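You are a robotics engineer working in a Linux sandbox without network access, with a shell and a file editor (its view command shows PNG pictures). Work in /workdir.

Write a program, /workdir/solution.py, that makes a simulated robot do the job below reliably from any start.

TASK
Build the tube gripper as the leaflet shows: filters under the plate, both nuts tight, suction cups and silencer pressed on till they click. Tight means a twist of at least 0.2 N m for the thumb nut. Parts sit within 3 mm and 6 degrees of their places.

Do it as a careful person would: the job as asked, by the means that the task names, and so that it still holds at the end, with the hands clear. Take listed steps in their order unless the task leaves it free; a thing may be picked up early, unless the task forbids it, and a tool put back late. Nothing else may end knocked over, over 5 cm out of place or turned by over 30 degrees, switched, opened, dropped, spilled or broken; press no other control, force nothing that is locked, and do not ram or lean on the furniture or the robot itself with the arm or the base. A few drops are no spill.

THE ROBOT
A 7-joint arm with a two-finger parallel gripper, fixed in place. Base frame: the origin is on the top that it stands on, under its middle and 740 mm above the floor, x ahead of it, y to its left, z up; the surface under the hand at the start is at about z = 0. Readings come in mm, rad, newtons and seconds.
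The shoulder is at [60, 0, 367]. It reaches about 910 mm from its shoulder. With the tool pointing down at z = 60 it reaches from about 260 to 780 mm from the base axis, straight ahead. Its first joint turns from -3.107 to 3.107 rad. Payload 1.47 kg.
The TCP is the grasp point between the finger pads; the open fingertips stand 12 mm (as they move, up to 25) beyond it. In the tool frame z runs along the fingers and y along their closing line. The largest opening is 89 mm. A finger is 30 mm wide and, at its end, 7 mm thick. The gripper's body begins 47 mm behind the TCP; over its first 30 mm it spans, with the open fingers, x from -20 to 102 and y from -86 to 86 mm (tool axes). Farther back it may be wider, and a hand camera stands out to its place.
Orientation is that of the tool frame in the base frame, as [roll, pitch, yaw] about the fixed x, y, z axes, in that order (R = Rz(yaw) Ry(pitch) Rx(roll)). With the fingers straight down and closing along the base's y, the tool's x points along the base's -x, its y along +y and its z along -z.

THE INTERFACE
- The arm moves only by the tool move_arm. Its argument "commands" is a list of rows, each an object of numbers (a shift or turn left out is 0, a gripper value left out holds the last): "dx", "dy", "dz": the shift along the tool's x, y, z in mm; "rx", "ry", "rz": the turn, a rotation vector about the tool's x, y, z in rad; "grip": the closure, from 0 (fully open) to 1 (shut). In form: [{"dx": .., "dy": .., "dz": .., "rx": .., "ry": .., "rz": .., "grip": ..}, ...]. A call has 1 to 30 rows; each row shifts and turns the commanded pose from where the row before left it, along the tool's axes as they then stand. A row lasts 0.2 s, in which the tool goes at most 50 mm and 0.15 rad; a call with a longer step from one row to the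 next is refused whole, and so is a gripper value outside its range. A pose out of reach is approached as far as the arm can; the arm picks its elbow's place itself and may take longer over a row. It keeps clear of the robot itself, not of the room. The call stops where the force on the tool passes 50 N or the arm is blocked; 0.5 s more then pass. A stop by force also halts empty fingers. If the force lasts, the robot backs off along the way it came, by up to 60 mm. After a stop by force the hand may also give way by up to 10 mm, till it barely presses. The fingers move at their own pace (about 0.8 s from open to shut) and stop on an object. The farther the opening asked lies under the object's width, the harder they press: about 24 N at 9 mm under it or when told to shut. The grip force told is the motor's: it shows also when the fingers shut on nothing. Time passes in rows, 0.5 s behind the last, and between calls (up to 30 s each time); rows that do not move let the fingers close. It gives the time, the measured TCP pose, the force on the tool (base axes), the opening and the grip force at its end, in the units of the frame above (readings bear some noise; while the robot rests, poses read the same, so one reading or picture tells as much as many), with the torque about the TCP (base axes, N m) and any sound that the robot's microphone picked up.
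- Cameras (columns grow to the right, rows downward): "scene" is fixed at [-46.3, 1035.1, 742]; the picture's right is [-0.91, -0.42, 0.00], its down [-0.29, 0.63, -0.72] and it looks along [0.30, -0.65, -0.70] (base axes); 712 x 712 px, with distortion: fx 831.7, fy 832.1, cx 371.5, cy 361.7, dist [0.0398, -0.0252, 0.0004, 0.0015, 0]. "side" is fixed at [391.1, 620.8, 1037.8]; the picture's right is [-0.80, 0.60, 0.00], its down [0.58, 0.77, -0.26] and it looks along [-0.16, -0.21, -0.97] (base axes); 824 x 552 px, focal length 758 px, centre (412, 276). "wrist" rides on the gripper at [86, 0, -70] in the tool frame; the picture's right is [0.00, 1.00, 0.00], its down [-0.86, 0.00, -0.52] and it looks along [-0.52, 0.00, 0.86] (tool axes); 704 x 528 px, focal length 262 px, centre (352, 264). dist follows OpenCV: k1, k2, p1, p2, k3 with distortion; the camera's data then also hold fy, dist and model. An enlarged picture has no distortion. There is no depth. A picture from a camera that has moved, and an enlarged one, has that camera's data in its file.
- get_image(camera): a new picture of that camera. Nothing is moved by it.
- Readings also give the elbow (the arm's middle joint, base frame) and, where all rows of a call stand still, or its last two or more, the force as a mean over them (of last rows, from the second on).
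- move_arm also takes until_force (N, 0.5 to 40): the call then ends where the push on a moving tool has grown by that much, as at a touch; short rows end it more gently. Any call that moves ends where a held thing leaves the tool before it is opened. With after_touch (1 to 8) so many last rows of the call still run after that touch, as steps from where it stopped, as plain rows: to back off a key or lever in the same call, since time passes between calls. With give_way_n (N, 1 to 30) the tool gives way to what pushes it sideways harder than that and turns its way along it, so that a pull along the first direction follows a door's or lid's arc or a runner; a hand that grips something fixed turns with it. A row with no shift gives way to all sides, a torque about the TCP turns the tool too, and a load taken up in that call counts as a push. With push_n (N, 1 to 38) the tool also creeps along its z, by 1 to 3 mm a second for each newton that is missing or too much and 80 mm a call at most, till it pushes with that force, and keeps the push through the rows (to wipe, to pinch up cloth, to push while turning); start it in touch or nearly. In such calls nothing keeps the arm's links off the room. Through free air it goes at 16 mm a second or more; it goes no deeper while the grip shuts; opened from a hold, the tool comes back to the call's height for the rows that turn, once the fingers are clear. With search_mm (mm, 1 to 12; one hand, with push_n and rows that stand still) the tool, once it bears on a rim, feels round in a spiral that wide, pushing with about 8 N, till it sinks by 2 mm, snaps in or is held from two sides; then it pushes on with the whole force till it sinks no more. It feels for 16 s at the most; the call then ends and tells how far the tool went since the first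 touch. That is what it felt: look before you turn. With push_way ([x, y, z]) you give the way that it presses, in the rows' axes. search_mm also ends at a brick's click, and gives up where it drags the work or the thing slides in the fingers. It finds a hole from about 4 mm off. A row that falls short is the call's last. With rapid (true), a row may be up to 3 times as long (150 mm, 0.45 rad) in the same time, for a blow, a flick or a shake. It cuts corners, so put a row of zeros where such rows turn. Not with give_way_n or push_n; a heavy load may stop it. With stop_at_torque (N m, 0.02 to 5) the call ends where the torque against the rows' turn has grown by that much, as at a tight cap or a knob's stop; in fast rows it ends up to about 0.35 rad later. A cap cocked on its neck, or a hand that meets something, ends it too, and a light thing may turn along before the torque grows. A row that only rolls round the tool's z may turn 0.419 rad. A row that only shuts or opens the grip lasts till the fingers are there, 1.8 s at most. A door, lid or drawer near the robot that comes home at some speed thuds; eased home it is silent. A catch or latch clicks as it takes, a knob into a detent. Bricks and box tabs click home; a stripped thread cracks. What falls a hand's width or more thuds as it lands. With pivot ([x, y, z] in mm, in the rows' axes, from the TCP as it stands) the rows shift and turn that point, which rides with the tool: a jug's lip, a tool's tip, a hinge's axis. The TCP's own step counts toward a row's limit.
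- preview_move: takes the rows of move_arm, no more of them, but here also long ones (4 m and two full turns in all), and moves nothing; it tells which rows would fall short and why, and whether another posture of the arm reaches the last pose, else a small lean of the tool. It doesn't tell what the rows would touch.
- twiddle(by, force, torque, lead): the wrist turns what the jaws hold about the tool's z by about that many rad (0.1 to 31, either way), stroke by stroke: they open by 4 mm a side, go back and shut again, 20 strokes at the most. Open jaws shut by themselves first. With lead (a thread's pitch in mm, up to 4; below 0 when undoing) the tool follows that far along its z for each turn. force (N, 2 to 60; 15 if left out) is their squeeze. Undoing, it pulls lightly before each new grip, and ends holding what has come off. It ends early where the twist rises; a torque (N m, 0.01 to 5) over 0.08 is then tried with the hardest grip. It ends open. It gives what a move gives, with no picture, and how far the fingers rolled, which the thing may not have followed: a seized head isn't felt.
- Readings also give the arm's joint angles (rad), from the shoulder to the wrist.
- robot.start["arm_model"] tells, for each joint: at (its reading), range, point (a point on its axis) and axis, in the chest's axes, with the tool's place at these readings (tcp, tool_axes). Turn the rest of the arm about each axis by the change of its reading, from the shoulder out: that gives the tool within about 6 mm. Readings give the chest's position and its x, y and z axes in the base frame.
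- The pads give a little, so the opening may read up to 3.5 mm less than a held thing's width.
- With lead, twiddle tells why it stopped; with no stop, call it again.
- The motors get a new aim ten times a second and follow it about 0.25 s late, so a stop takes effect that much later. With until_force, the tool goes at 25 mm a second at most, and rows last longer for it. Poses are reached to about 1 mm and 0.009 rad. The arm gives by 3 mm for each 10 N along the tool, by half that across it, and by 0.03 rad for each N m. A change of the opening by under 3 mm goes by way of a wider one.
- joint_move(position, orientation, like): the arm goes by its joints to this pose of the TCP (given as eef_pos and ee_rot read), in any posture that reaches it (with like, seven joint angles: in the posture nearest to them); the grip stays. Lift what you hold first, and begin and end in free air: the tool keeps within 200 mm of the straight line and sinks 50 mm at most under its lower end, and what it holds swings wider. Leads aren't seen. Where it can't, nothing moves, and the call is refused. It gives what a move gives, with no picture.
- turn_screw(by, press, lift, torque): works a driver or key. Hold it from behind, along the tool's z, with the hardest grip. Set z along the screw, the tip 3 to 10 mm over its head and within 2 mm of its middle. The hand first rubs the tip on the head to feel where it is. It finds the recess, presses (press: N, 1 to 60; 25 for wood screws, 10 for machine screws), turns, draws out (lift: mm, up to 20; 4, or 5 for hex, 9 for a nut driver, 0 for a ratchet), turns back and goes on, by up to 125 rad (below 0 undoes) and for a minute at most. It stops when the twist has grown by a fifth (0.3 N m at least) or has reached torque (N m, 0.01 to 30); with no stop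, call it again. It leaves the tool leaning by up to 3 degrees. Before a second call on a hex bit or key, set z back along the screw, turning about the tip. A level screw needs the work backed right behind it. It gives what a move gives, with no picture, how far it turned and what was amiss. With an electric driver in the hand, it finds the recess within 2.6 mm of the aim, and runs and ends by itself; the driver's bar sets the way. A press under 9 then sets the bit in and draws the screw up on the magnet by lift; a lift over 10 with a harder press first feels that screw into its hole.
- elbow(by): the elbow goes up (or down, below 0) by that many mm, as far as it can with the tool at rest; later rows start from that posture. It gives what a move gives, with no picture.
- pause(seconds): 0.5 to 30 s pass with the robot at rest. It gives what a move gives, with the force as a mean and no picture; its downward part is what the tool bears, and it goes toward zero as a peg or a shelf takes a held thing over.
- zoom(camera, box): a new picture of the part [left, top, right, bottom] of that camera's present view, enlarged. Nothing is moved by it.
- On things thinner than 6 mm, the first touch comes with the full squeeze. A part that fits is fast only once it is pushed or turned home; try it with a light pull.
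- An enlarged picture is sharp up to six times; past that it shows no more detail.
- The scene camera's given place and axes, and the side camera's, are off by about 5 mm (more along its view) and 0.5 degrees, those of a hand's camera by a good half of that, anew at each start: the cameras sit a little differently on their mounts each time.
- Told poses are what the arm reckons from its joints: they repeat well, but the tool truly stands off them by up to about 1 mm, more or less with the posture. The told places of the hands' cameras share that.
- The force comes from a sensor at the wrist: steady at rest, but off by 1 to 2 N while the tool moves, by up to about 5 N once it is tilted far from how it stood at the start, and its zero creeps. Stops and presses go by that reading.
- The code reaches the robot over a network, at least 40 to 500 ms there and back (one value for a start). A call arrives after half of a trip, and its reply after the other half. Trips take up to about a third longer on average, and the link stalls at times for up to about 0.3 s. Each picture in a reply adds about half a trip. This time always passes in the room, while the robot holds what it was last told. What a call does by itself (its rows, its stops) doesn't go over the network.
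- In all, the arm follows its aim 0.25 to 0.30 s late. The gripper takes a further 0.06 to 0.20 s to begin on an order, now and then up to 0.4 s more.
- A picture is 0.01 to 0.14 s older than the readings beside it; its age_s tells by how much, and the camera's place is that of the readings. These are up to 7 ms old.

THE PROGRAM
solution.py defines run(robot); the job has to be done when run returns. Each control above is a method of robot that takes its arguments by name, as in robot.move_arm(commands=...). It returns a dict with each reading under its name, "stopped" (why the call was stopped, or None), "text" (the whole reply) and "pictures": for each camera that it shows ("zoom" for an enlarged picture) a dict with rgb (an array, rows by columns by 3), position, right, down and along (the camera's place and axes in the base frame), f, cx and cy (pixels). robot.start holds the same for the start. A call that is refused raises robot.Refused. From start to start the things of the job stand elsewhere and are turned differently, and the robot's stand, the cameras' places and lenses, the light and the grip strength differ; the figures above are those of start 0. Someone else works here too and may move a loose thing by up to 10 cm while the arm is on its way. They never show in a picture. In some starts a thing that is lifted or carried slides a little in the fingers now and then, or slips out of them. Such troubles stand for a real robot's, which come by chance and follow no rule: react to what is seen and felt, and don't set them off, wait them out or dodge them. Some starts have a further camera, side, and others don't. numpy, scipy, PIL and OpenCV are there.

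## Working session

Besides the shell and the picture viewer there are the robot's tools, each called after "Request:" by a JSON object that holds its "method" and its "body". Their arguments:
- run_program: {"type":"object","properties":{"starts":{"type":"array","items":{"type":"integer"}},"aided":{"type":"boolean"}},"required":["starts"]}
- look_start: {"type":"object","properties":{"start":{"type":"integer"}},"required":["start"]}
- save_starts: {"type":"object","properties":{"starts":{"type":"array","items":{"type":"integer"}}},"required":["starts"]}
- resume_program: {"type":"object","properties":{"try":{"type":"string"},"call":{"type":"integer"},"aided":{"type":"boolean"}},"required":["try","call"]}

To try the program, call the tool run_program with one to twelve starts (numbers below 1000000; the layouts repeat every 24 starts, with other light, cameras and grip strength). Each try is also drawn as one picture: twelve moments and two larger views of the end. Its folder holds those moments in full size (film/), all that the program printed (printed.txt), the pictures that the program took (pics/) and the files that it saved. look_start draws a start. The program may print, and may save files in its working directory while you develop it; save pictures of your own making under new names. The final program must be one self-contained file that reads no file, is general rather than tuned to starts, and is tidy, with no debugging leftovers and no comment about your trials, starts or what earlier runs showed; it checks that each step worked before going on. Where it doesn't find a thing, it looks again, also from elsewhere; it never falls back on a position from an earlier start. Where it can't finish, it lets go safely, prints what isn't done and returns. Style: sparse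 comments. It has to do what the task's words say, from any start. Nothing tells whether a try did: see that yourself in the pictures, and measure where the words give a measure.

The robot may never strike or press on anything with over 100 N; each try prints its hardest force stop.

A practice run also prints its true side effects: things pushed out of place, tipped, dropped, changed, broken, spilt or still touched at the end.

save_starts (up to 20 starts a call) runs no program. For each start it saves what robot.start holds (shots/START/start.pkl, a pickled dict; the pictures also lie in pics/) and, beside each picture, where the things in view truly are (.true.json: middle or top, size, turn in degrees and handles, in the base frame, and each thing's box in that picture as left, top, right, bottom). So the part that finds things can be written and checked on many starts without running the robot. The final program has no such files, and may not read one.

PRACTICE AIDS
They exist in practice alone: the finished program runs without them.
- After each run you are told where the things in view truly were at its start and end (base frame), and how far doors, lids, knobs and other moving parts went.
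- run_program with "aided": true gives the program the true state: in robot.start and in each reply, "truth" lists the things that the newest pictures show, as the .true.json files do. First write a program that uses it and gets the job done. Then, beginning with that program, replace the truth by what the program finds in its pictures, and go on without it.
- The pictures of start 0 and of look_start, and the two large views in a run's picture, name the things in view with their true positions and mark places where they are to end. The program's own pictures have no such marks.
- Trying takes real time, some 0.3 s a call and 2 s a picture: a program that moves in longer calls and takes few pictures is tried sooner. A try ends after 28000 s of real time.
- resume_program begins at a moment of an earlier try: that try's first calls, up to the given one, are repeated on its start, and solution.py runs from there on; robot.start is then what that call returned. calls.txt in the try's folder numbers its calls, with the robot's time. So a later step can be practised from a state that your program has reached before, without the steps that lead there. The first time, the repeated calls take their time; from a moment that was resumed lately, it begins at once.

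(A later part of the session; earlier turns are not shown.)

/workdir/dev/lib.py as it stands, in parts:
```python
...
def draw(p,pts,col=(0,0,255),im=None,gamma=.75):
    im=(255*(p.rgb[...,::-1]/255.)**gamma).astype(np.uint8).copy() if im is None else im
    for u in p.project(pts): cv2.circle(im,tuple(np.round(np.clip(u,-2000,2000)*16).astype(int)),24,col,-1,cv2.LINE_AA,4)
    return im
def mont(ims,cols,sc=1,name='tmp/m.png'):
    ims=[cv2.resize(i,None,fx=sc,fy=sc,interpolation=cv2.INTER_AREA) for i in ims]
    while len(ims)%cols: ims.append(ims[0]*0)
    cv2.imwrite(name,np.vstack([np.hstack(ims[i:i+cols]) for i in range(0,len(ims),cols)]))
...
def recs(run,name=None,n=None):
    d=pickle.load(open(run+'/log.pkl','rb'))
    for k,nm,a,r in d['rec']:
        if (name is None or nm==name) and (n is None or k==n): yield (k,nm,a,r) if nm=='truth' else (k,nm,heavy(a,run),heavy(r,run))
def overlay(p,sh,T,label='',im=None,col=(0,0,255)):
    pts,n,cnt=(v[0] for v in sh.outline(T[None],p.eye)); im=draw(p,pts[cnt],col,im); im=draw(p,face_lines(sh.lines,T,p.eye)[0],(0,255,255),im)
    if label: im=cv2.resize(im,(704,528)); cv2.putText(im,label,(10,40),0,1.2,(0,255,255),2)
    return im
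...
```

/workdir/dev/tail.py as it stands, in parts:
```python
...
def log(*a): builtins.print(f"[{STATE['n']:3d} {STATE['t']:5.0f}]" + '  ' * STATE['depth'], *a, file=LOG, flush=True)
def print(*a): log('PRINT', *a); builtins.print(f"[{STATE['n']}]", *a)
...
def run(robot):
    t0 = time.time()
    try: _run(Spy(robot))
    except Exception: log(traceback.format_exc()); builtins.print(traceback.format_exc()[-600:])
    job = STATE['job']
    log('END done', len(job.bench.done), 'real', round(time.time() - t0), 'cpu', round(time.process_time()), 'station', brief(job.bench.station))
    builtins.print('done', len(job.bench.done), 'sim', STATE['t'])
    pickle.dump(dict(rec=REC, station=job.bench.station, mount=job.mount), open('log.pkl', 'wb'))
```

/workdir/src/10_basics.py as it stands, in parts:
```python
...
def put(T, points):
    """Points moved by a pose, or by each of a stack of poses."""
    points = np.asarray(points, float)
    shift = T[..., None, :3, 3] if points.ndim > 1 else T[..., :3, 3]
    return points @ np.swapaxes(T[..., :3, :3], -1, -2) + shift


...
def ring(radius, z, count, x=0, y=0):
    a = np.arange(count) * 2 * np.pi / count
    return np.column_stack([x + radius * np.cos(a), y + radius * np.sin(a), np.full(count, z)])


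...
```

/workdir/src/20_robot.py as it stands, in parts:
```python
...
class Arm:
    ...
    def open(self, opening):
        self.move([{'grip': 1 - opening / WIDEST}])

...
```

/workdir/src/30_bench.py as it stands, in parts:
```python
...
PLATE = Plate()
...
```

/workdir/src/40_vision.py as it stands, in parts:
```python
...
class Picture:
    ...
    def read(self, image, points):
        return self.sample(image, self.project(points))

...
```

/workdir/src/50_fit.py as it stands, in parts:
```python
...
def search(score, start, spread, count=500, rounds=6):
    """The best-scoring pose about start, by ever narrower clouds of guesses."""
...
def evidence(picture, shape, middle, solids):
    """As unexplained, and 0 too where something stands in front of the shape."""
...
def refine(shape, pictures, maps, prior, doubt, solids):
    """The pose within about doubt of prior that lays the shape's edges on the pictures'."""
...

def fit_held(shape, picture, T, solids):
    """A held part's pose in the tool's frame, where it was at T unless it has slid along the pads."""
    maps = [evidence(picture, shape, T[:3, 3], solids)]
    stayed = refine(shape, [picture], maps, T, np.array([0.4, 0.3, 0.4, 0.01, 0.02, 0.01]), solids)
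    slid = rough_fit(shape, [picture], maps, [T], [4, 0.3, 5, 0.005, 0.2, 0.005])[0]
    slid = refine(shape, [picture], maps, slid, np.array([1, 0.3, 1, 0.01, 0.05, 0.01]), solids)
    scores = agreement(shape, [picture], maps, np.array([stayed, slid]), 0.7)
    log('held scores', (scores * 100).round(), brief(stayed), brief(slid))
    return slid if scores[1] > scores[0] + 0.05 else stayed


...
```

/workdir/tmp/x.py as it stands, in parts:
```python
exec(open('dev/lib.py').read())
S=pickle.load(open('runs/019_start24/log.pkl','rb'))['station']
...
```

```bash
cd /workdir && sed -i "s/^def print(\*a): .*/def print(*a): log('PRINT', *a); STATE.setdefault('said', []).append(a[0])/" dev/tail.py && sed -i "s/builtins.print('done', len(job.bench.done), 'sim', STATE\['t'\])/builtins.print(STATE.get('said', [''])[-1][:40], 'retries', len(STATE.get('said', [])) - 1)/" dev/tail.py
cat > dev/held.py <<'EOF'
import sys,re,glob
import numpy as np
for run in sorted(glob.glob(sys.argv[1])):
    L=open(run+'/log.txt').read().split('\n')
    for i,l in enumerate(L):
        if 'TRUTH held' in l:
            v=np.array(re.search(r'truth-est \[(.*?)\]',l).group(1).split(),float)
            tilt,est=map(float,re.search(r'tilt (\S+) est (\S+)',l).groups())
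            sc=L[i-2]; prior=re.search(r'pic\d+, (\[.*?\]/\S+),',L[i-1]).group(1)
            s=np.array(re.search(r'scores \[(.*?)\]',sc).group(1).split(),float)
            if np.linalg.norm(v)>2.2 or abs(min(tilt,180-tilt)-min(est,180-est))>3 or s[1]>s[0]+5:
                print(run[-2:],l[1:4],l.split('held ')[1].replace('truth-est ',''),'| prior',prior,'|',sc.split('scores ')[1])
EOF
python dev/held.py 'runs/025_*'; cat runs/025_*/log.txt | grep -c "TRUTH held"
```

```text
24  43 bronze filter [ 5.8  0.  -5.9] tilt 0 est 13.6 | prior [-0.3  0.  23.2]/180.0 | [74. 81.] [-0.7 -0.6 22.7]/179.8 [-5.8 -0.6 28.4]/166.4
24  89 bronze filter [ 5.7 -0.1 -6.2] tilt 0 est 20.2 | prior [ 0.6  0.  24.1]/180.0 | [84. 92.] [ 0.6  0.3 24.3]/179.6 [-5.8  0.1 31.4]/159.9
24  93 bronze filter [ 5.9  0.2 -6.1] tilt 20 est 0.0 | prior [-5.8  0.1 31.4]/159.9 | [84. 72.] [-5.8 -0.  30.9]/159.8 [-11.7  -0.   36. ]/154.1
24 156 thumb nut [ 3.4 -0.4 -2.4] tilt 1 est 1.1 | prior [ 0.3  0.  19.7]/179.9 | [14. 41.] [-0.8 -0.1 18.7]/179.5 [-3.  -0.1 18.2]/179.2
24 294 suction cup [-4.9 -0.2  4.9] tilt 2 est 10.3 | prior [ 0.3  0.  21.3]/179.6 | [49. 62.] [ 0.1 -0.1 20.8]/179.0 [ 5.4 -0.1 15.9]/170.1
24 304 suction cup [-4.1  0.3  4.8] tilt 3 est 3.7 | prior [ 5.4 -0.1 15.9]/170.1 | [77. 77.] [ 4.4 -0.3 15.2]/166.7 [ 4.2 -0.4 15.3]/166.5
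24 314 suction cup [-3.7 -0.2  4.8] tilt 2 est 3.1 | prior [ 4.4 -0.3 15.2]/166.7 | [72. 69.] [ 4.1 -0.3 15.2]/163.5 [ 1.5 -0.4 17.6]/166.8
25  45 bronze filter [ 6.   1.  -5.2] tilt 1 est 15.6 | prior [-0.4  0.  24.2]/179.9 | [74. 81.] [ 0.1 -0.6 24.1]/178.7 [-4.6 -0.6 29.3]/164.3
25  69 bronze filter [ 2.9  0.1 -9.3] tilt 1 est 41.4 | prior [-9.7  0.  24. ]/179.7 | [58. 63.] [-10.2  -0.4  23.7]/179.5 [-11.6  -0.4  33.2]/138.0
25  73 bronze filter [1.5 1.6 0.5] tilt 43 est 131.6 | prior [-11.6  -0.4  33.2]/138.0 | [54. 67.] [-10.9  -0.7  33.5]/140.3 [-10.4  -1.2  24.6]/89.6
25 125 bronze filter [ 6.3 -0.3 -5.1] tilt 0 est 14.1 | prior [-0.6  0.  23.5]/179.9 | [78. 87.] [-0.9 -0.  23. ]/179.7 [-5.6  0.1 28.3]/166.1
25 353 suction cup [ 1.3 -1.2 -0.2] tilt 0 est 6.4 | prior [ 0.9  0.  20.3]/170.0 | [51. 57.] [ 1.4  0.1 19.9]/169.1 [ 0.8  0.2 20.1]/163.6
25 378 silencer [14.8 -0.6 -5.9] tilt 0 est 24.2 | prior [ 1.4  0.  23.2]/170.1 | [29. 56.] [ 1.2  0.6 23.1]/169.7 [-13.3   0.2  29.7]/165.4
25 382 silencer [20.7  1.2 -2.8] tilt 24 est 33.5 | prior [-13.3   0.2  29.7]/165.4 | [13. 22.] [-12.8  -0.3  30.1]/164.4 [-17.8  -0.4  26. ]/132.0
25 387 silencer [25.2  0.4 -1.3] tilt 58 est 0.9 | prior [-17.8  -0.4  26. ]/132.0 | [13. 23.] [-17.9  -0.5  25.9]/132.2 [-23.5  -0.3  24.7]/131.3
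26  41 bronze filter [ 5.6 -0.6 -6. ] tilt 0 est 18.9 | prior [ 0.2  0.  23.3]/179.6 | [79. 86.] [ 0.2 -0.4 23.5]/179.9 [-5.7 -0.2 29.4]/160.4
26  45 bronze filter [ 4.9  0.3 -5.7] tilt 19 est 0.1 | prior [-5.7 -0.2 29.4]/160.4 | [87. 84.] [-5.3 -0.3 29.3]/160.4 [-5.2 -0.4 29.6]/165.3
26  70 bronze filter [ 5.9  0.3 -6.1] tilt 1 est 22.0 | prior [-0.2  0.  23.9]/180.0 | [79. 87.] [ 0.1 -0.3 24.2]/179.9 [-5.8 -0.3 30. ]/157.9
26  74 bronze filter [ 5.1  0.  -6.4] tilt 22 est 0.7 | prior [-5.8 -0.3 30. ]/157.9 | [81. 71.] [-5.9  0.1 29.7]/158.4 [-8.4  0.1 33. ]/154.2
26 119 cup plate [10.4 -0.   2. ] tilt 3 est 1.2 | prior [-0.3  0.  20.5]/180.0 | [32. 37.] [ 0.4 -0.  21.9]/178.5 [-9.3  0.6 19.8]/178.5
26 128 cup plate [ 9.6 -0.9  2.4] tilt 1 est 2.4 | prior [-9.3  0.6 19.8]/178.5 | [33. 38.] [-8.8  0.1 20.9]/177.2 [-8.6  0.6 19.2]/176.0
26 137 cup plate [-0.3  0.2 -0.3] tilt 1 est 0.6 | prior [-8.6  0.6 19.2]/176.0 | [23. 43.] [-8.4  0.7 19.3]/176.0 [ 0.6 -0.2 23. ]/175.4
26 228 suction cup [ 2.7  0.2 -2.7] tilt 0 est 10.3 | prior [-0.3  0.  21. ]/179.9 | [70. 77.] [-0.3 -0.4 20.9]/179.3 [-3.5 -0.6 23.3]/169.9
26 399 silencer [11.8  0.2 -5.6] tilt 0 est 24.1 | prior [ 1.5  0.  23.3]/169.9 | [28. 47.] [ 1.8 -0.3 23.8]/170.3 [-11.1   0.1  29.3]/165.8
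26 403 silencer [12.  -0.3 -5.9] tilt 24 est 0.3 | prior [-11.1   0.1  29.3]/165.8 | [47. 46.] [-11.1  -0.1  29.4]/165.9 [-6.7 -0.7 30.3]/167.8
26 413 silencer [12.2  0.9 -5.7] tilt 27 est 0.3 | prior [-11.1  -0.1  29.4]/166.0 | [13. 17.] [-11.   -0.3  29.4]/166.3 [-20.1  -0.8  19.6]/130.8
26 423 silencer [21.3  1.9  3.5] tilt 27 est 37.9 | prior [-11.   -0.3  29.4]/166.3 | [24. 31.] [-11.4  -0.8  28.7]/168.2 [-19.6  -1.1  20.2]/128.3
27 117 bronze filter [ 7.  -0.6 -6.8] tilt 0 est 16.1 | prior [-1.2  0.  24.6]/170.1 | [74. 85.] [-1.5 -0.  24.4]/169.9 [-8.4  0.2 31.5]/173.5
28  63 bronze filter [ 2.3 -0.7 -3.1] tilt 1 est 9.3 | prior [-0.7  0.  23.2]/179.9 | [85. 90.] [-0.4  0.2 23.5]/179.7 [-3.6  0.2 26.7]/171.0
28 113 cup plate [0.5 0.5 0. ] tilt 9 est 0.1 | prior [ 0.9  0.  16.2]/179.9 | [47. 52.] [ 1.4  0.6 16.9]/179.8 [ 0.4  0.9 17.7]/179.5
28 139 thumb nut [-7.6 -0.2 -4.9] tilt 1 est 38.6 | prior [-0.2  0.  20.9]/170.1 | [10. 26.] [-0.3  1.1 20.9]/170.3 [ 8.2  0.3 25.7]/131.5
28 143 thumb nut [ 1.4 -0.3 -1.6] tilt 38 est 39.2 | prior [ 8.2  0.3 25.7]/131.5 | [29. 77.] [ 7.8  0.2 25.8]/131.2 [-1.4  1.  21.5]/170.9
28 261 suction cup [  7.8   0.1 -10.3] tilt 1 est 2.4 | prior [ 1.7  0.  20.6]/150.2 | [43. 57.] [ 1.3  0.7 20.6]/150.0 [-5.9  0.5 30.5]/148.3
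28 265 suction cup [  8.8  -1.  -12.1] tilt 2 est 6.9 | prior [-5.9  0.5 30.5]/148.3 | [45. 50.] [-5.9  0.5 30.2]/148.1 [-7.1  1.1 32. ]/141.1
28 269 suction cup [ 17.2  -0.3 -22.8] tilt 9 est 2.6 | prior [-7.1  1.1 32. ]/141.1 | [32. 75.] [-7.3  0.9 31.9]/140.9 [-15.8   0.9  43.7]/138.2
29 109 cup plate [ 1.7 -1.1 -0.8] tilt 2 est 1.8 | prior [11.9  0.  16.4]/179.7 | [20. 33.] [12.  -0.9 17.3]/179.5 [10.9  0.5 22.4]/177.6
29 198 suction cup [-3.1 -0.1  2.8] tilt 0 est 11.9 | prior [ 1.   0.  20.9]/170.0 | [57. 71.] [ 1.1  0.6 20.8]/169.7 [ 4.4  0.3 18.1]/177.9
29 208 suction cup [-4.1 -0.4  1.9] tilt 12 est 1.1 | prior [ 4.4  0.3 18.1]/178.0 | [68. 54.] [ 4.8  0.3 18.6]/176.9 [ 1.1  0.3 22. ]/172.3
29 218 suction cup [-3.6 -0.3  1.6] tilt 13 est 0.9 | prior [ 4.8  0.3 18.6]/177.0 | [71. 72.] [ 4.8  0.4 18.5]/176.0 [ 6.   0.5 17.4]/173.0
29 325 suction cup [ 10.4  -0.8 -16.9] tilt 0 est 13.3 | prior [ 2.6  0.  21.2]/149.9 | [41. 65.] [ 2.7  0.4 21.4]/150.0 [-7.5  0.4 36.7]/136.6
29 329 suction cup [ 16.3   0.  -24.6] tilt 13 est 1.8 | prior [-7.5  0.4 36.7]/136.6 | [43. 83.] [-7.7  0.3 36.5]/136.9 [-13.4   0.2  45.2]/134.6
29 339 suction cup [ 16.5  -0.4 -24.3] tilt 15 est 0.2 | prior [-13.4   0.2  45.2]/134.6 | [87. 74.] [-13.5  -0.   45.2]/134.6 [-14.4  -0.   46.3]/109.6
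29 349 suction cup [ 16.2  -0.5 -24.2] tilt 15 est 0.1 | prior [-13.5  -0.   45.2]/134.6 | [80. 72.] [-13.7   0.4  45.2]/134.6 [-14.5   0.4  46.2]/109.9
31 273 suction cup [-2.   0.3  0.9] tilt 1 est 2.5 | prior [ 0.3  0.  21.3]/180.0 | [56. 62.] [ 0.1 -0.1 20.7]/179.4 [ 1.5 -0.2 19.4]/177.4
31 322 suction cup [1.  0.1 0.4] tilt 1 est 1.4 | prior [ 0.2  0.  21.6]/170.0 | [50. 57.] [-0.   0.1 20.9]/170.0 [ 0.7  0.  20.2]/171.4
31 343 silencer [ 7.9  0.3 -5.9] tilt 0 est 42.0 | prior [ 2.   0.  23.6]/169.9 | [25. 39.] [ 1.9  0.3 23.6]/169.9 [-7.1 -0.6 29.9]/148.0
31 347 silencer [10.5 -0.2 -5.6] tilt 42 est 22.4 | prior [-7.1 -0.6 29.9]/148.0 | [36. 55.] [-6.8 -0.8 30.1]/148.4 [-8.9 -0.3 28.9]/170.4
31 351 silencer [ 1.5  0.1 -7.9] tilt 20 est 1.1 | prior [-8.9 -0.3 28.9]/170.4 | [35. 44.] [-8.8 -0.5 28.9]/170.9 [-0.  -0.  31.4]/171.5
31 361 silencer [  5.1  -0.4 -14.7] tilt 16 est 5.0 | prior [-0.  -0.  31.4]/171.5 | [54. 65.] [ 0.5  0.  32.1]/172.5 [-4.6 -0.1 37.5]/176.2
31 371 silencer [10.1  0.1 -7.5] tilt 10 est 30.3 | prior [-4.6 -0.1 37.5]/176.2 | [18. 40.] [-4.9  0.1 37.3]/175.7 [-8.5  0.5 30.7]/153.3
31 375 silencer [  7.1  -0.9 -15.9] tilt 20 est 41.3 | prior [-8.5  0.5 30.7]/153.3 | [39. 48.] [-9.   0.4 31. ]/155.9 [-5.7  0.6 38.5]/165.3
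31 379 silencer [10.7 -0.1 -8.1] tilt 21 est 34.5 | prior [-5.7  0.6 38.5]/165.3 | [17. 35.] [-6.   0.1 38.2]/165.0 [-8.7 -0.1 31.3]/160.2
32  62 bronze filter [ 6.  -0.6 -5. ] tilt 0 est 23.2 | prior [ 0.4  0.  23.2]/180.0 | [75. 80.] [ 0.3  0.6 23. ]/179.7 [-4.9  0.7 28.1]/156.6
32 278 suction cup [ 2.9 -0.6 -0.6] tilt 0 est 6.7 | prior [ 0.5  0.  21.5]/169.8 | [50. 57.] [ 0.3  1.  21.2]/169.9 [-0.9  1.  21.8]/163.4
32 288 suction cup [ 2.5 -0.6 -1.2] tilt 6 est 0.7 | prior [-0.9  1.  21.8]/163.4 | [60. 55.] [-0.7  0.7 21.4]/164.3 [ 1.1  0.6 20.2]/171.2
32 357 suction cup [0.5 0.8 0. ] tilt 0 est 4.8 | prior [-0.2  0.  21.2]/170.1 | [55. 62.] [ 0.4 -0.6 21.5]/169.6 [-0.  -0.8 21.6]/165.1
33 115 cup plate [ 2.2 -0.3 -0.2] tilt 0 est 0.3 | prior [ 0.2  0.  18.3]/170.3 | [25. 58.] [ 0.7  0.1 19.4]/170.9 [ 0.7  0.5 21.2]/170.3
33 215 thumb nut [ 2.4 -1.1 -2.3] tilt 0 est 1.9 | prior [ 0.6  0.  21.1]/179.9 | [18. 59.] [-0.  -0.  20.3]/179.9 [-1.6  0.7 19.1]/178.2
33 297 suction cup [ 1.9  0.4 -1.1] tilt 1 est 2.1 | prior [-0.3  0.  20.7]/180.0 | [61. 60.] [-0.7  0.  20.9]/178.0 [-3.9  0.2 23.2]/171.2
33 365 suction cup [ 3.6  1.4 -1.6] tilt 1 est 10.3 | prior [ 0.   0.  21.7]/179.9 | [67. 72.] [-0.3 -0.8 21.2]/179.6 [-3.1 -0.9 23.3]/169.5
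33 424 silencer [ 9.4 -1.3 -9.3] tilt 0 est 19.4 | prior [ 0.3  0.  23.2]/179.9 | [22. 31.] [ 0.5  0.4 23.2]/179.6 [-9.6  0.3 33. ]/160.7
33 428 silencer [12.6 -0.4 -5.8] tilt 19 est 36.6 | prior [-9.6  0.3 33. ]/160.7 | [37. 55.] [-9.6  0.1 32.6]/160.9 [-12.8  -0.2  29.2]/162.8
33 432 silencer [ 13.   -1.3 -11.9] tilt 17 est 30.5 | prior [-12.8  -0.2  29.2]/162.8 | [-1. 15.] [-12.7  -0.3  29.3]/162.5 [-11.9   0.5  36.8]/166.4
34  66 bronze filter [ 3.3 -0.3 -3.8] tilt 0 est 14.3 | prior [-0.6  0.  24.2]/179.9 | [69. 79.] [-0.9 -0.3 23.8]/179.8 [-4.6 -0.3 27.4]/165.7
34  91 bronze filter [ 7.   0.  -7.8] tilt 0 est 18.6 | prior [-0.9  0.  25.8]/170.0 | [77. 91.] [-0.8  0.7 25.8]/170.3 [-7.9  0.7 33. ]/171.3
34  95 bronze filter [ 6.5  0.2 -7.2] tilt 19 est 0.1 | prior [-7.9  0.7 33. ]/171.3 | [85. 81.] [-7.8  0.6 32.9]/171.1 [-12.2   0.4  38.1]/162.7
35 132 cup plate [-1.2  0.3 -0. ] tilt 1 est 0.5 | prior [-0.2  0.  19.1]/169.9 | [51. 61.] [-0.3 -0.2 20. ]/169.8 [ 1.4  0.1 20.6]/170.5
35 300 suction cup [ 0.7 -0.7  0.2] tilt 0 est 2.9 | prior [ 0.4  0.  21.5]/170.1 | [58. 64.] [ 0.4  0.  21.2]/169.8 [-0.8  1.1 22.1]/167.2
35 362 silencer [12.4 -0.  -5.9] tilt 0 est 23.5 | prior [ 1.4  0.  23.3]/169.8 | [40. 50.] [ 1.3  0.6 23.1]/169.3 [-11.7   0.4  29.1]/166.7
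35 366 silencer [ 8.3  0.2 -7.4] tilt 23 est 34.4 | prior [-11.7   0.4  29.1]/166.7 | [ 6. 17.] [-11.6   0.2  29.2]/166.6 [-6.8 -0.2 30.6]/159.1
35 370 silencer [ 9.8  0.4 -8.1] tilt 11 est 0.2 | prior [-6.8 -0.2 30.6]/159.1 | [36. 37.] [-7.1 -0.5 30.2]/159.3 [-8.6 -0.5 31.4]/157.6
35 380 silencer [ 10.5   0.5 -16.4] tilt 12 est 2.3 | prior [-7.1 -0.5 30.2]/159.3 | [15. 32.] [-7.2 -0.  30.2]/159.7 [-8.  -0.3 38.4]/161.6
35 389 silencer [16.8  0.4 -2.8] tilt 9 est 50.4 | prior [-8.  -0.3 38.4]/161.6 | [22. 33.] [-8.  -0.1 38.3]/161.1 [-13.8  -0.1  24.9]/148.2
158
```

```bash
cd /workdir && cat > dev/held.py <<'EOF'
import sys,re,glob
import numpy as np
V=lambda s: np.array(s.split(),float)
def table(pattern):
    for run in sorted(glob.glob(pattern)):
        L=open(run+'/log.txt').read().split('\n'); first=False
        for i,l in enumerate(L):
            if '> pick' in l: first=True; picked=[m for m in L[:i] if 'TRUTH loose' in m][-1]
            if 'TRUTH held' in l:
                v=V(re.search(r'truth-est \[(.*?)\]',l).group(1)); tilt,est=map(float,re.search(r'tilt (\S+) est (\S+)',l).groups())
                prior,pt=re.search(r'pic\d+, \[(.*?)\]/(\S+),',L[i-1]).groups(); res,rt=re.search(r'-> \[(.*?)\]/(\S+)',L[i-1]).groups()
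                yield dict(run=run,n=int(l[1:4]),name=l.split('held ')[1].split(' truth')[0],first=first,prior=V(prior),truth=V(res)+v,res=V(res),tilt=tilt,est=est,pt=float(pt),rt=float(rt),picked=picked.split('truth-est')[1],note=L[i-2].split('scores')[-1] if 'scores' in L[i-2] else '')
                first=False
if __name__=='__main__':
    np.set_printoptions(precision=1,suppress=True)
    for r in table(sys.argv[1]):
        slid=r['first'] and (np.linalg.norm(r['truth']-r['prior'])>1.7 or min(r['tilt'],180-r['tilt'])>2)
        if slid or len(sys.argv)>2 and (np.linalg.norm(r['truth']-r['res'])>1.7 or r['first'] and abs(r['pt']-r['rt'])>2):
            print(r['run'][-2:],r['n'],r['name'],'slide',r['truth']-r['prior'],'err',r['truth']-r['res'],'tilt',r['tilt'],r['est'],'|',r['picked'] if len(sys.argv)<3 else r['note'][:40])
EOF
python dev/held.py 'runs/025_*'
```

```text
24 156 thumb nut slide [ 0.1 -0.5 -3.9] err [ 3.4 -0.4 -2.4] tilt 1.0 1.1 |  [ 0.  -0.2  0.2] tilt 0 est 0.0
25 45 bronze filter slide [ 1.8  0.4 -0.1] err [ 6.   1.  -5.2] tilt 1.0 15.6 |  [-0.1  2.   0.2] tilt 0 est 179.7
26 119 cup plate slide [1.4 0.6 1.3] err [10.4  0.   2. ] tilt 3.0 1.2 |  [-0.4  0.9  0.3] tilt 17 est 17.4
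26 282 suction cup slide [-0.4 -0.8 -0.9] err [ 0.3 -0.2 -0.6] tilt 4.0 1.0 |  [-0.5  0.1  0.7] tilt 90 est 94.4
28 113 cup plate slide [1.  1.1 0.7] err [0.5 0.5 0. ] tilt 9.0 0.1 |  [-0.5  0.5 -1. ] tilt 19 est 20.0
29 109 cup plate slide [ 0.7 -0.6  5.2] err [ 1.7 -1.1 -0.8] tilt 2.0 1.8 |  [ 0.7  0.3 -0.6] tilt 5 est 4.9
31 201 suction cup slide [1.7 0.3 0.2] err [1.4 0.3 0.4] tilt 0.0 1.2 |  [0.3 1.7 0.2] tilt 0 est 0.0
31 322 suction cup slide [ 1.5  0.1 -1. ] err [1.  0.1 0.4] tilt 1.0 1.4 |  [0.1 0.7 0.1] tilt 0 est 0.0
33 72 bronze filter slide [ 1.9 -0.1  0.4] err [1.6 0.6 0.3] tilt 0.0 0.2 |  [ 1.5 -0.3 -0.5] tilt 0 est 0.0
33 93 bronze filter slide [1.6 0.6 0.6] err [1.7 1.  0.6] tilt 0.0 0.3 |  [ 1.8 -0.3 -0.3] tilt 0 est 179.5
33 115 cup plate slide [2.7 0.2 2.7] err [ 2.2 -0.3 -0.2] tilt 0.0 0.3 |  [ 1.9  0.9 -0.5] tilt 11 est 10.4
33 215 thumb nut slide [ 0.2 -0.4 -4.3] err [ 2.4 -1.1 -2.3] tilt 0.0 1.9 |  [ 1.4 -0.3  0.2] tilt 0 est 0.0
33 297 suction cup slide [ 1.5  0.4 -0.9] err [ 1.9  0.4 -1.1] tilt 1.0 2.1 |  [ 1.7 -0.8 -0. ] tilt 0 est 0.0
35 156 thumb nut slide [-1.9  0.1 -1.1] err [-1.2 -1.2 -0.7] tilt 2.0 0.5 |  [-0.3 -0.9  0.5] tilt 33 est 32.6
35 229 suction cup slide [-0.7  1.2 -1. ] err [-0.7  0.7 -0.6] tilt 2.0 0.4 |  [-0.4 -1.4  0.2] tilt 0 est 0.0
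```

```bash
cd /workdir && cat > dev/v_held.py <<'EOF'
exec(open('dev/lib.py').read())
ims=[]
for a in sys.argv[2:]:
    s,n=a.split(':'); run=glob.glob(f'runs/{sys.argv[1]}_start{s}')[0]
    for k,nm,args,r in recs(run,'fit_held',int(n)):
        sh,p,T,sol=args; im=overlay(p,sh,T,col=(0,255,0)); ims.append(overlay(p,sh,r,a,im) if False else cv2.putText(cv2.resize(im,(704,528)),a,(10,40),0,1.2,(0,255,255),2))
mont(ims,3,0.62)
EOF
python dev/v_held.py 025 24:156 33:215 28:139 29:109 28:113 25:378 31:343 28:261 24:43
```

```text
(no output)
```

View /workdir/tmp/m.png

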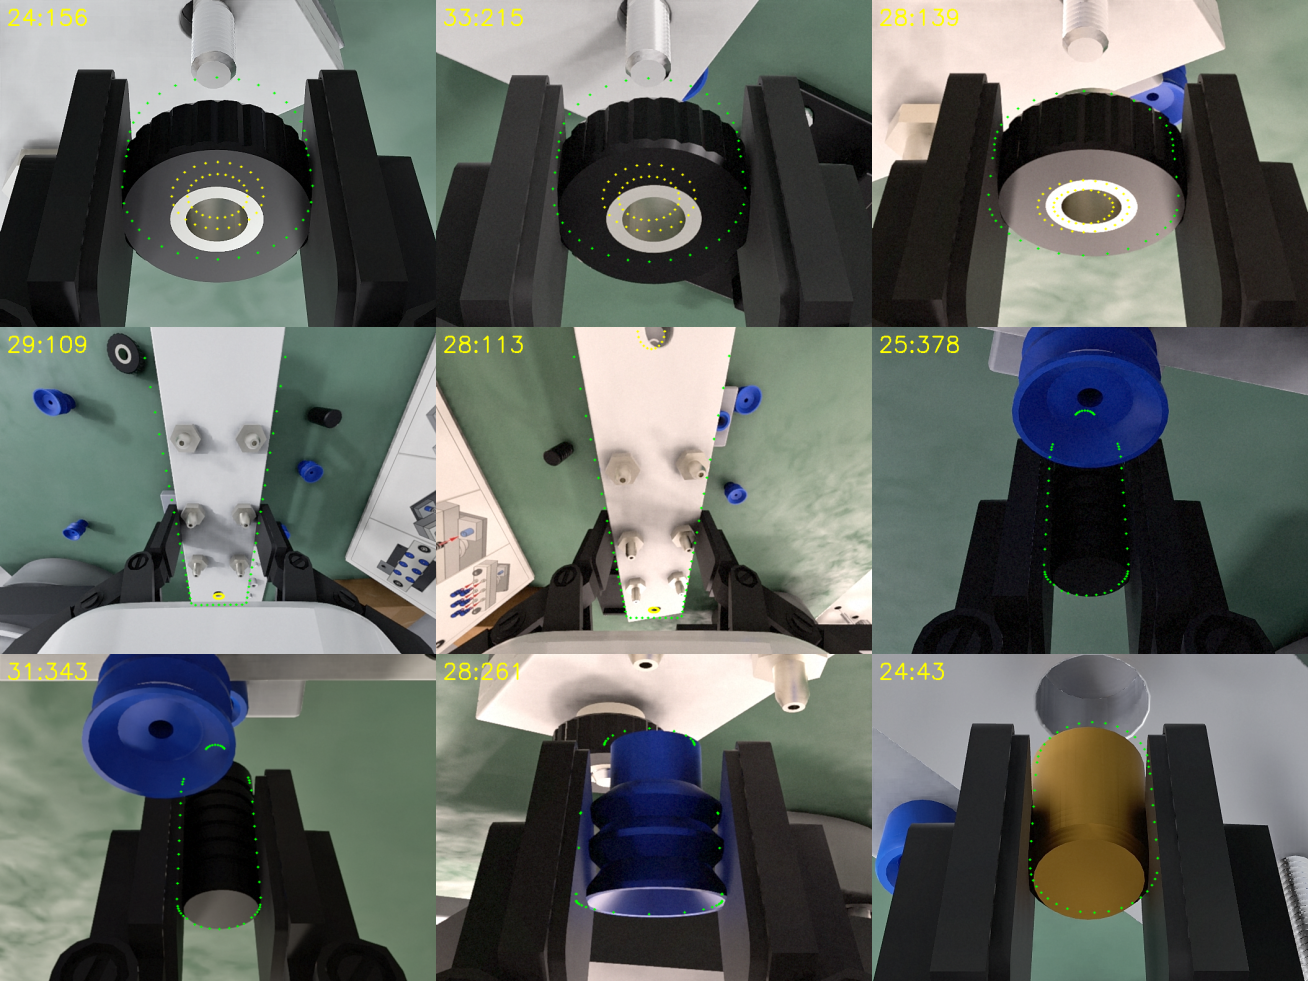

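```bash
cd /workdir && cat > tmp/v.py <<'EOF'
exec(open('dev/lib.py').read())
ims=[]
C={'filter':[(11,6.7),(9.8,7.9),(-9.8,7.9),(-11,6.7)],'suction cup':[(12.5,11.05),(-12.5,7.55),(-1,10.9),(4.5,11)],'silencer':[(21,7),(-10,7.75),(-21,2.5)],'thumb nut':[(7.5,13.1),(7.5,6.55),(7.5,4.3),(-2.5,13.65)],'cup plate':[]}
for a in sys.argv[2:]:
    s,n=a.split(':'); run=glob.glob(f'runs/{sys.argv[1]}_start{s}')[0]
    for k,nm,args,r in recs(run,'fit_held',int(n)):
        sh,p,T,sol=args
        T=refine(sh,[p],[evidence(p,sh,T[:3,3],sol)],T,np.array([0.4, 0.3, 0.4, 0.01, 0.02, 0.01]),sol)
        pts=np.vstack([ring(r,z,24) for z,r in C[sh.name]]) if sh is not PLATE else np.vstack([ring(r,z,12,x,y) for x,y,_ in PLATE.nipples for r,z in ((7.5,12),(2.3,21))])
        im=draw(p,put(T,pts),(0,255,0),gamma=.6)
        if sh is PLATE: im=cv2.resize(im[100:430,130:570],(704,528))
        ims.append(cv2.putText(cv2.resize(im,(704,528)),a,(10,40),0,1.2,(0,255,255),2))
mont(ims,3,0.7)
EOF
grep -h "fit_held" runs/025_start{26,31,35}/log.txt | cut -c1-60 | awk '{printf "%s %s %s | ", $1,$2,$6}'; python tmp/v.py 025 26:41 25:45 26:228 31:273 33:424 35:362 35:132 33:115 26:119
```

```text
[ 41 (filter, | [ 45 (filter, | [ 70 (filter, | [ 74 (filter, | [ 97 (filter, | [119 232] plate, | [128 261] plate, | [137 289] plate, | [160 328] nut, | [197 589] nut, | [228 794] cup, | [282 894] cup, | [303 929] cup, | [329 969] cup, | [354 1007] cup, | [378 1046] cup, | [399 1081] pic399, | [403 1087] pic403, | [413 1115] pic413, | [423 1133] pic423, | [ 46 (filter, | [ 68 (filter, | [ 92 (filter, | [114 205] plate, | [133 238] nut, | [167 448] nut, | [201 647] cup, | [227 690] cup, | [246 721] cup, | [273 766] cup, | [298 806] cup, | [322 845] cup, | [343 878] pic343, | [347 885] pic347, | [351 890]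 pic351, | [361 912] pic361, | [371 932] pic371, | [375 938] pic375, | [379 945] pic379, | [ 61 (filter, | [ 85 (filter, | [110 180] pic110, | [132 214] plate, | [156 251] nut, | [196 474] nut, | [229 675] cup, | [253 708] cup, | [275 737] cup, | [300 770] cup, | [319 797] cup, | [341 832] cup, | [362 863] pic362, | [366 870] pic366, | [370 875] pic370, | [380 891] pic380, | [389 911] pic389, | 
```

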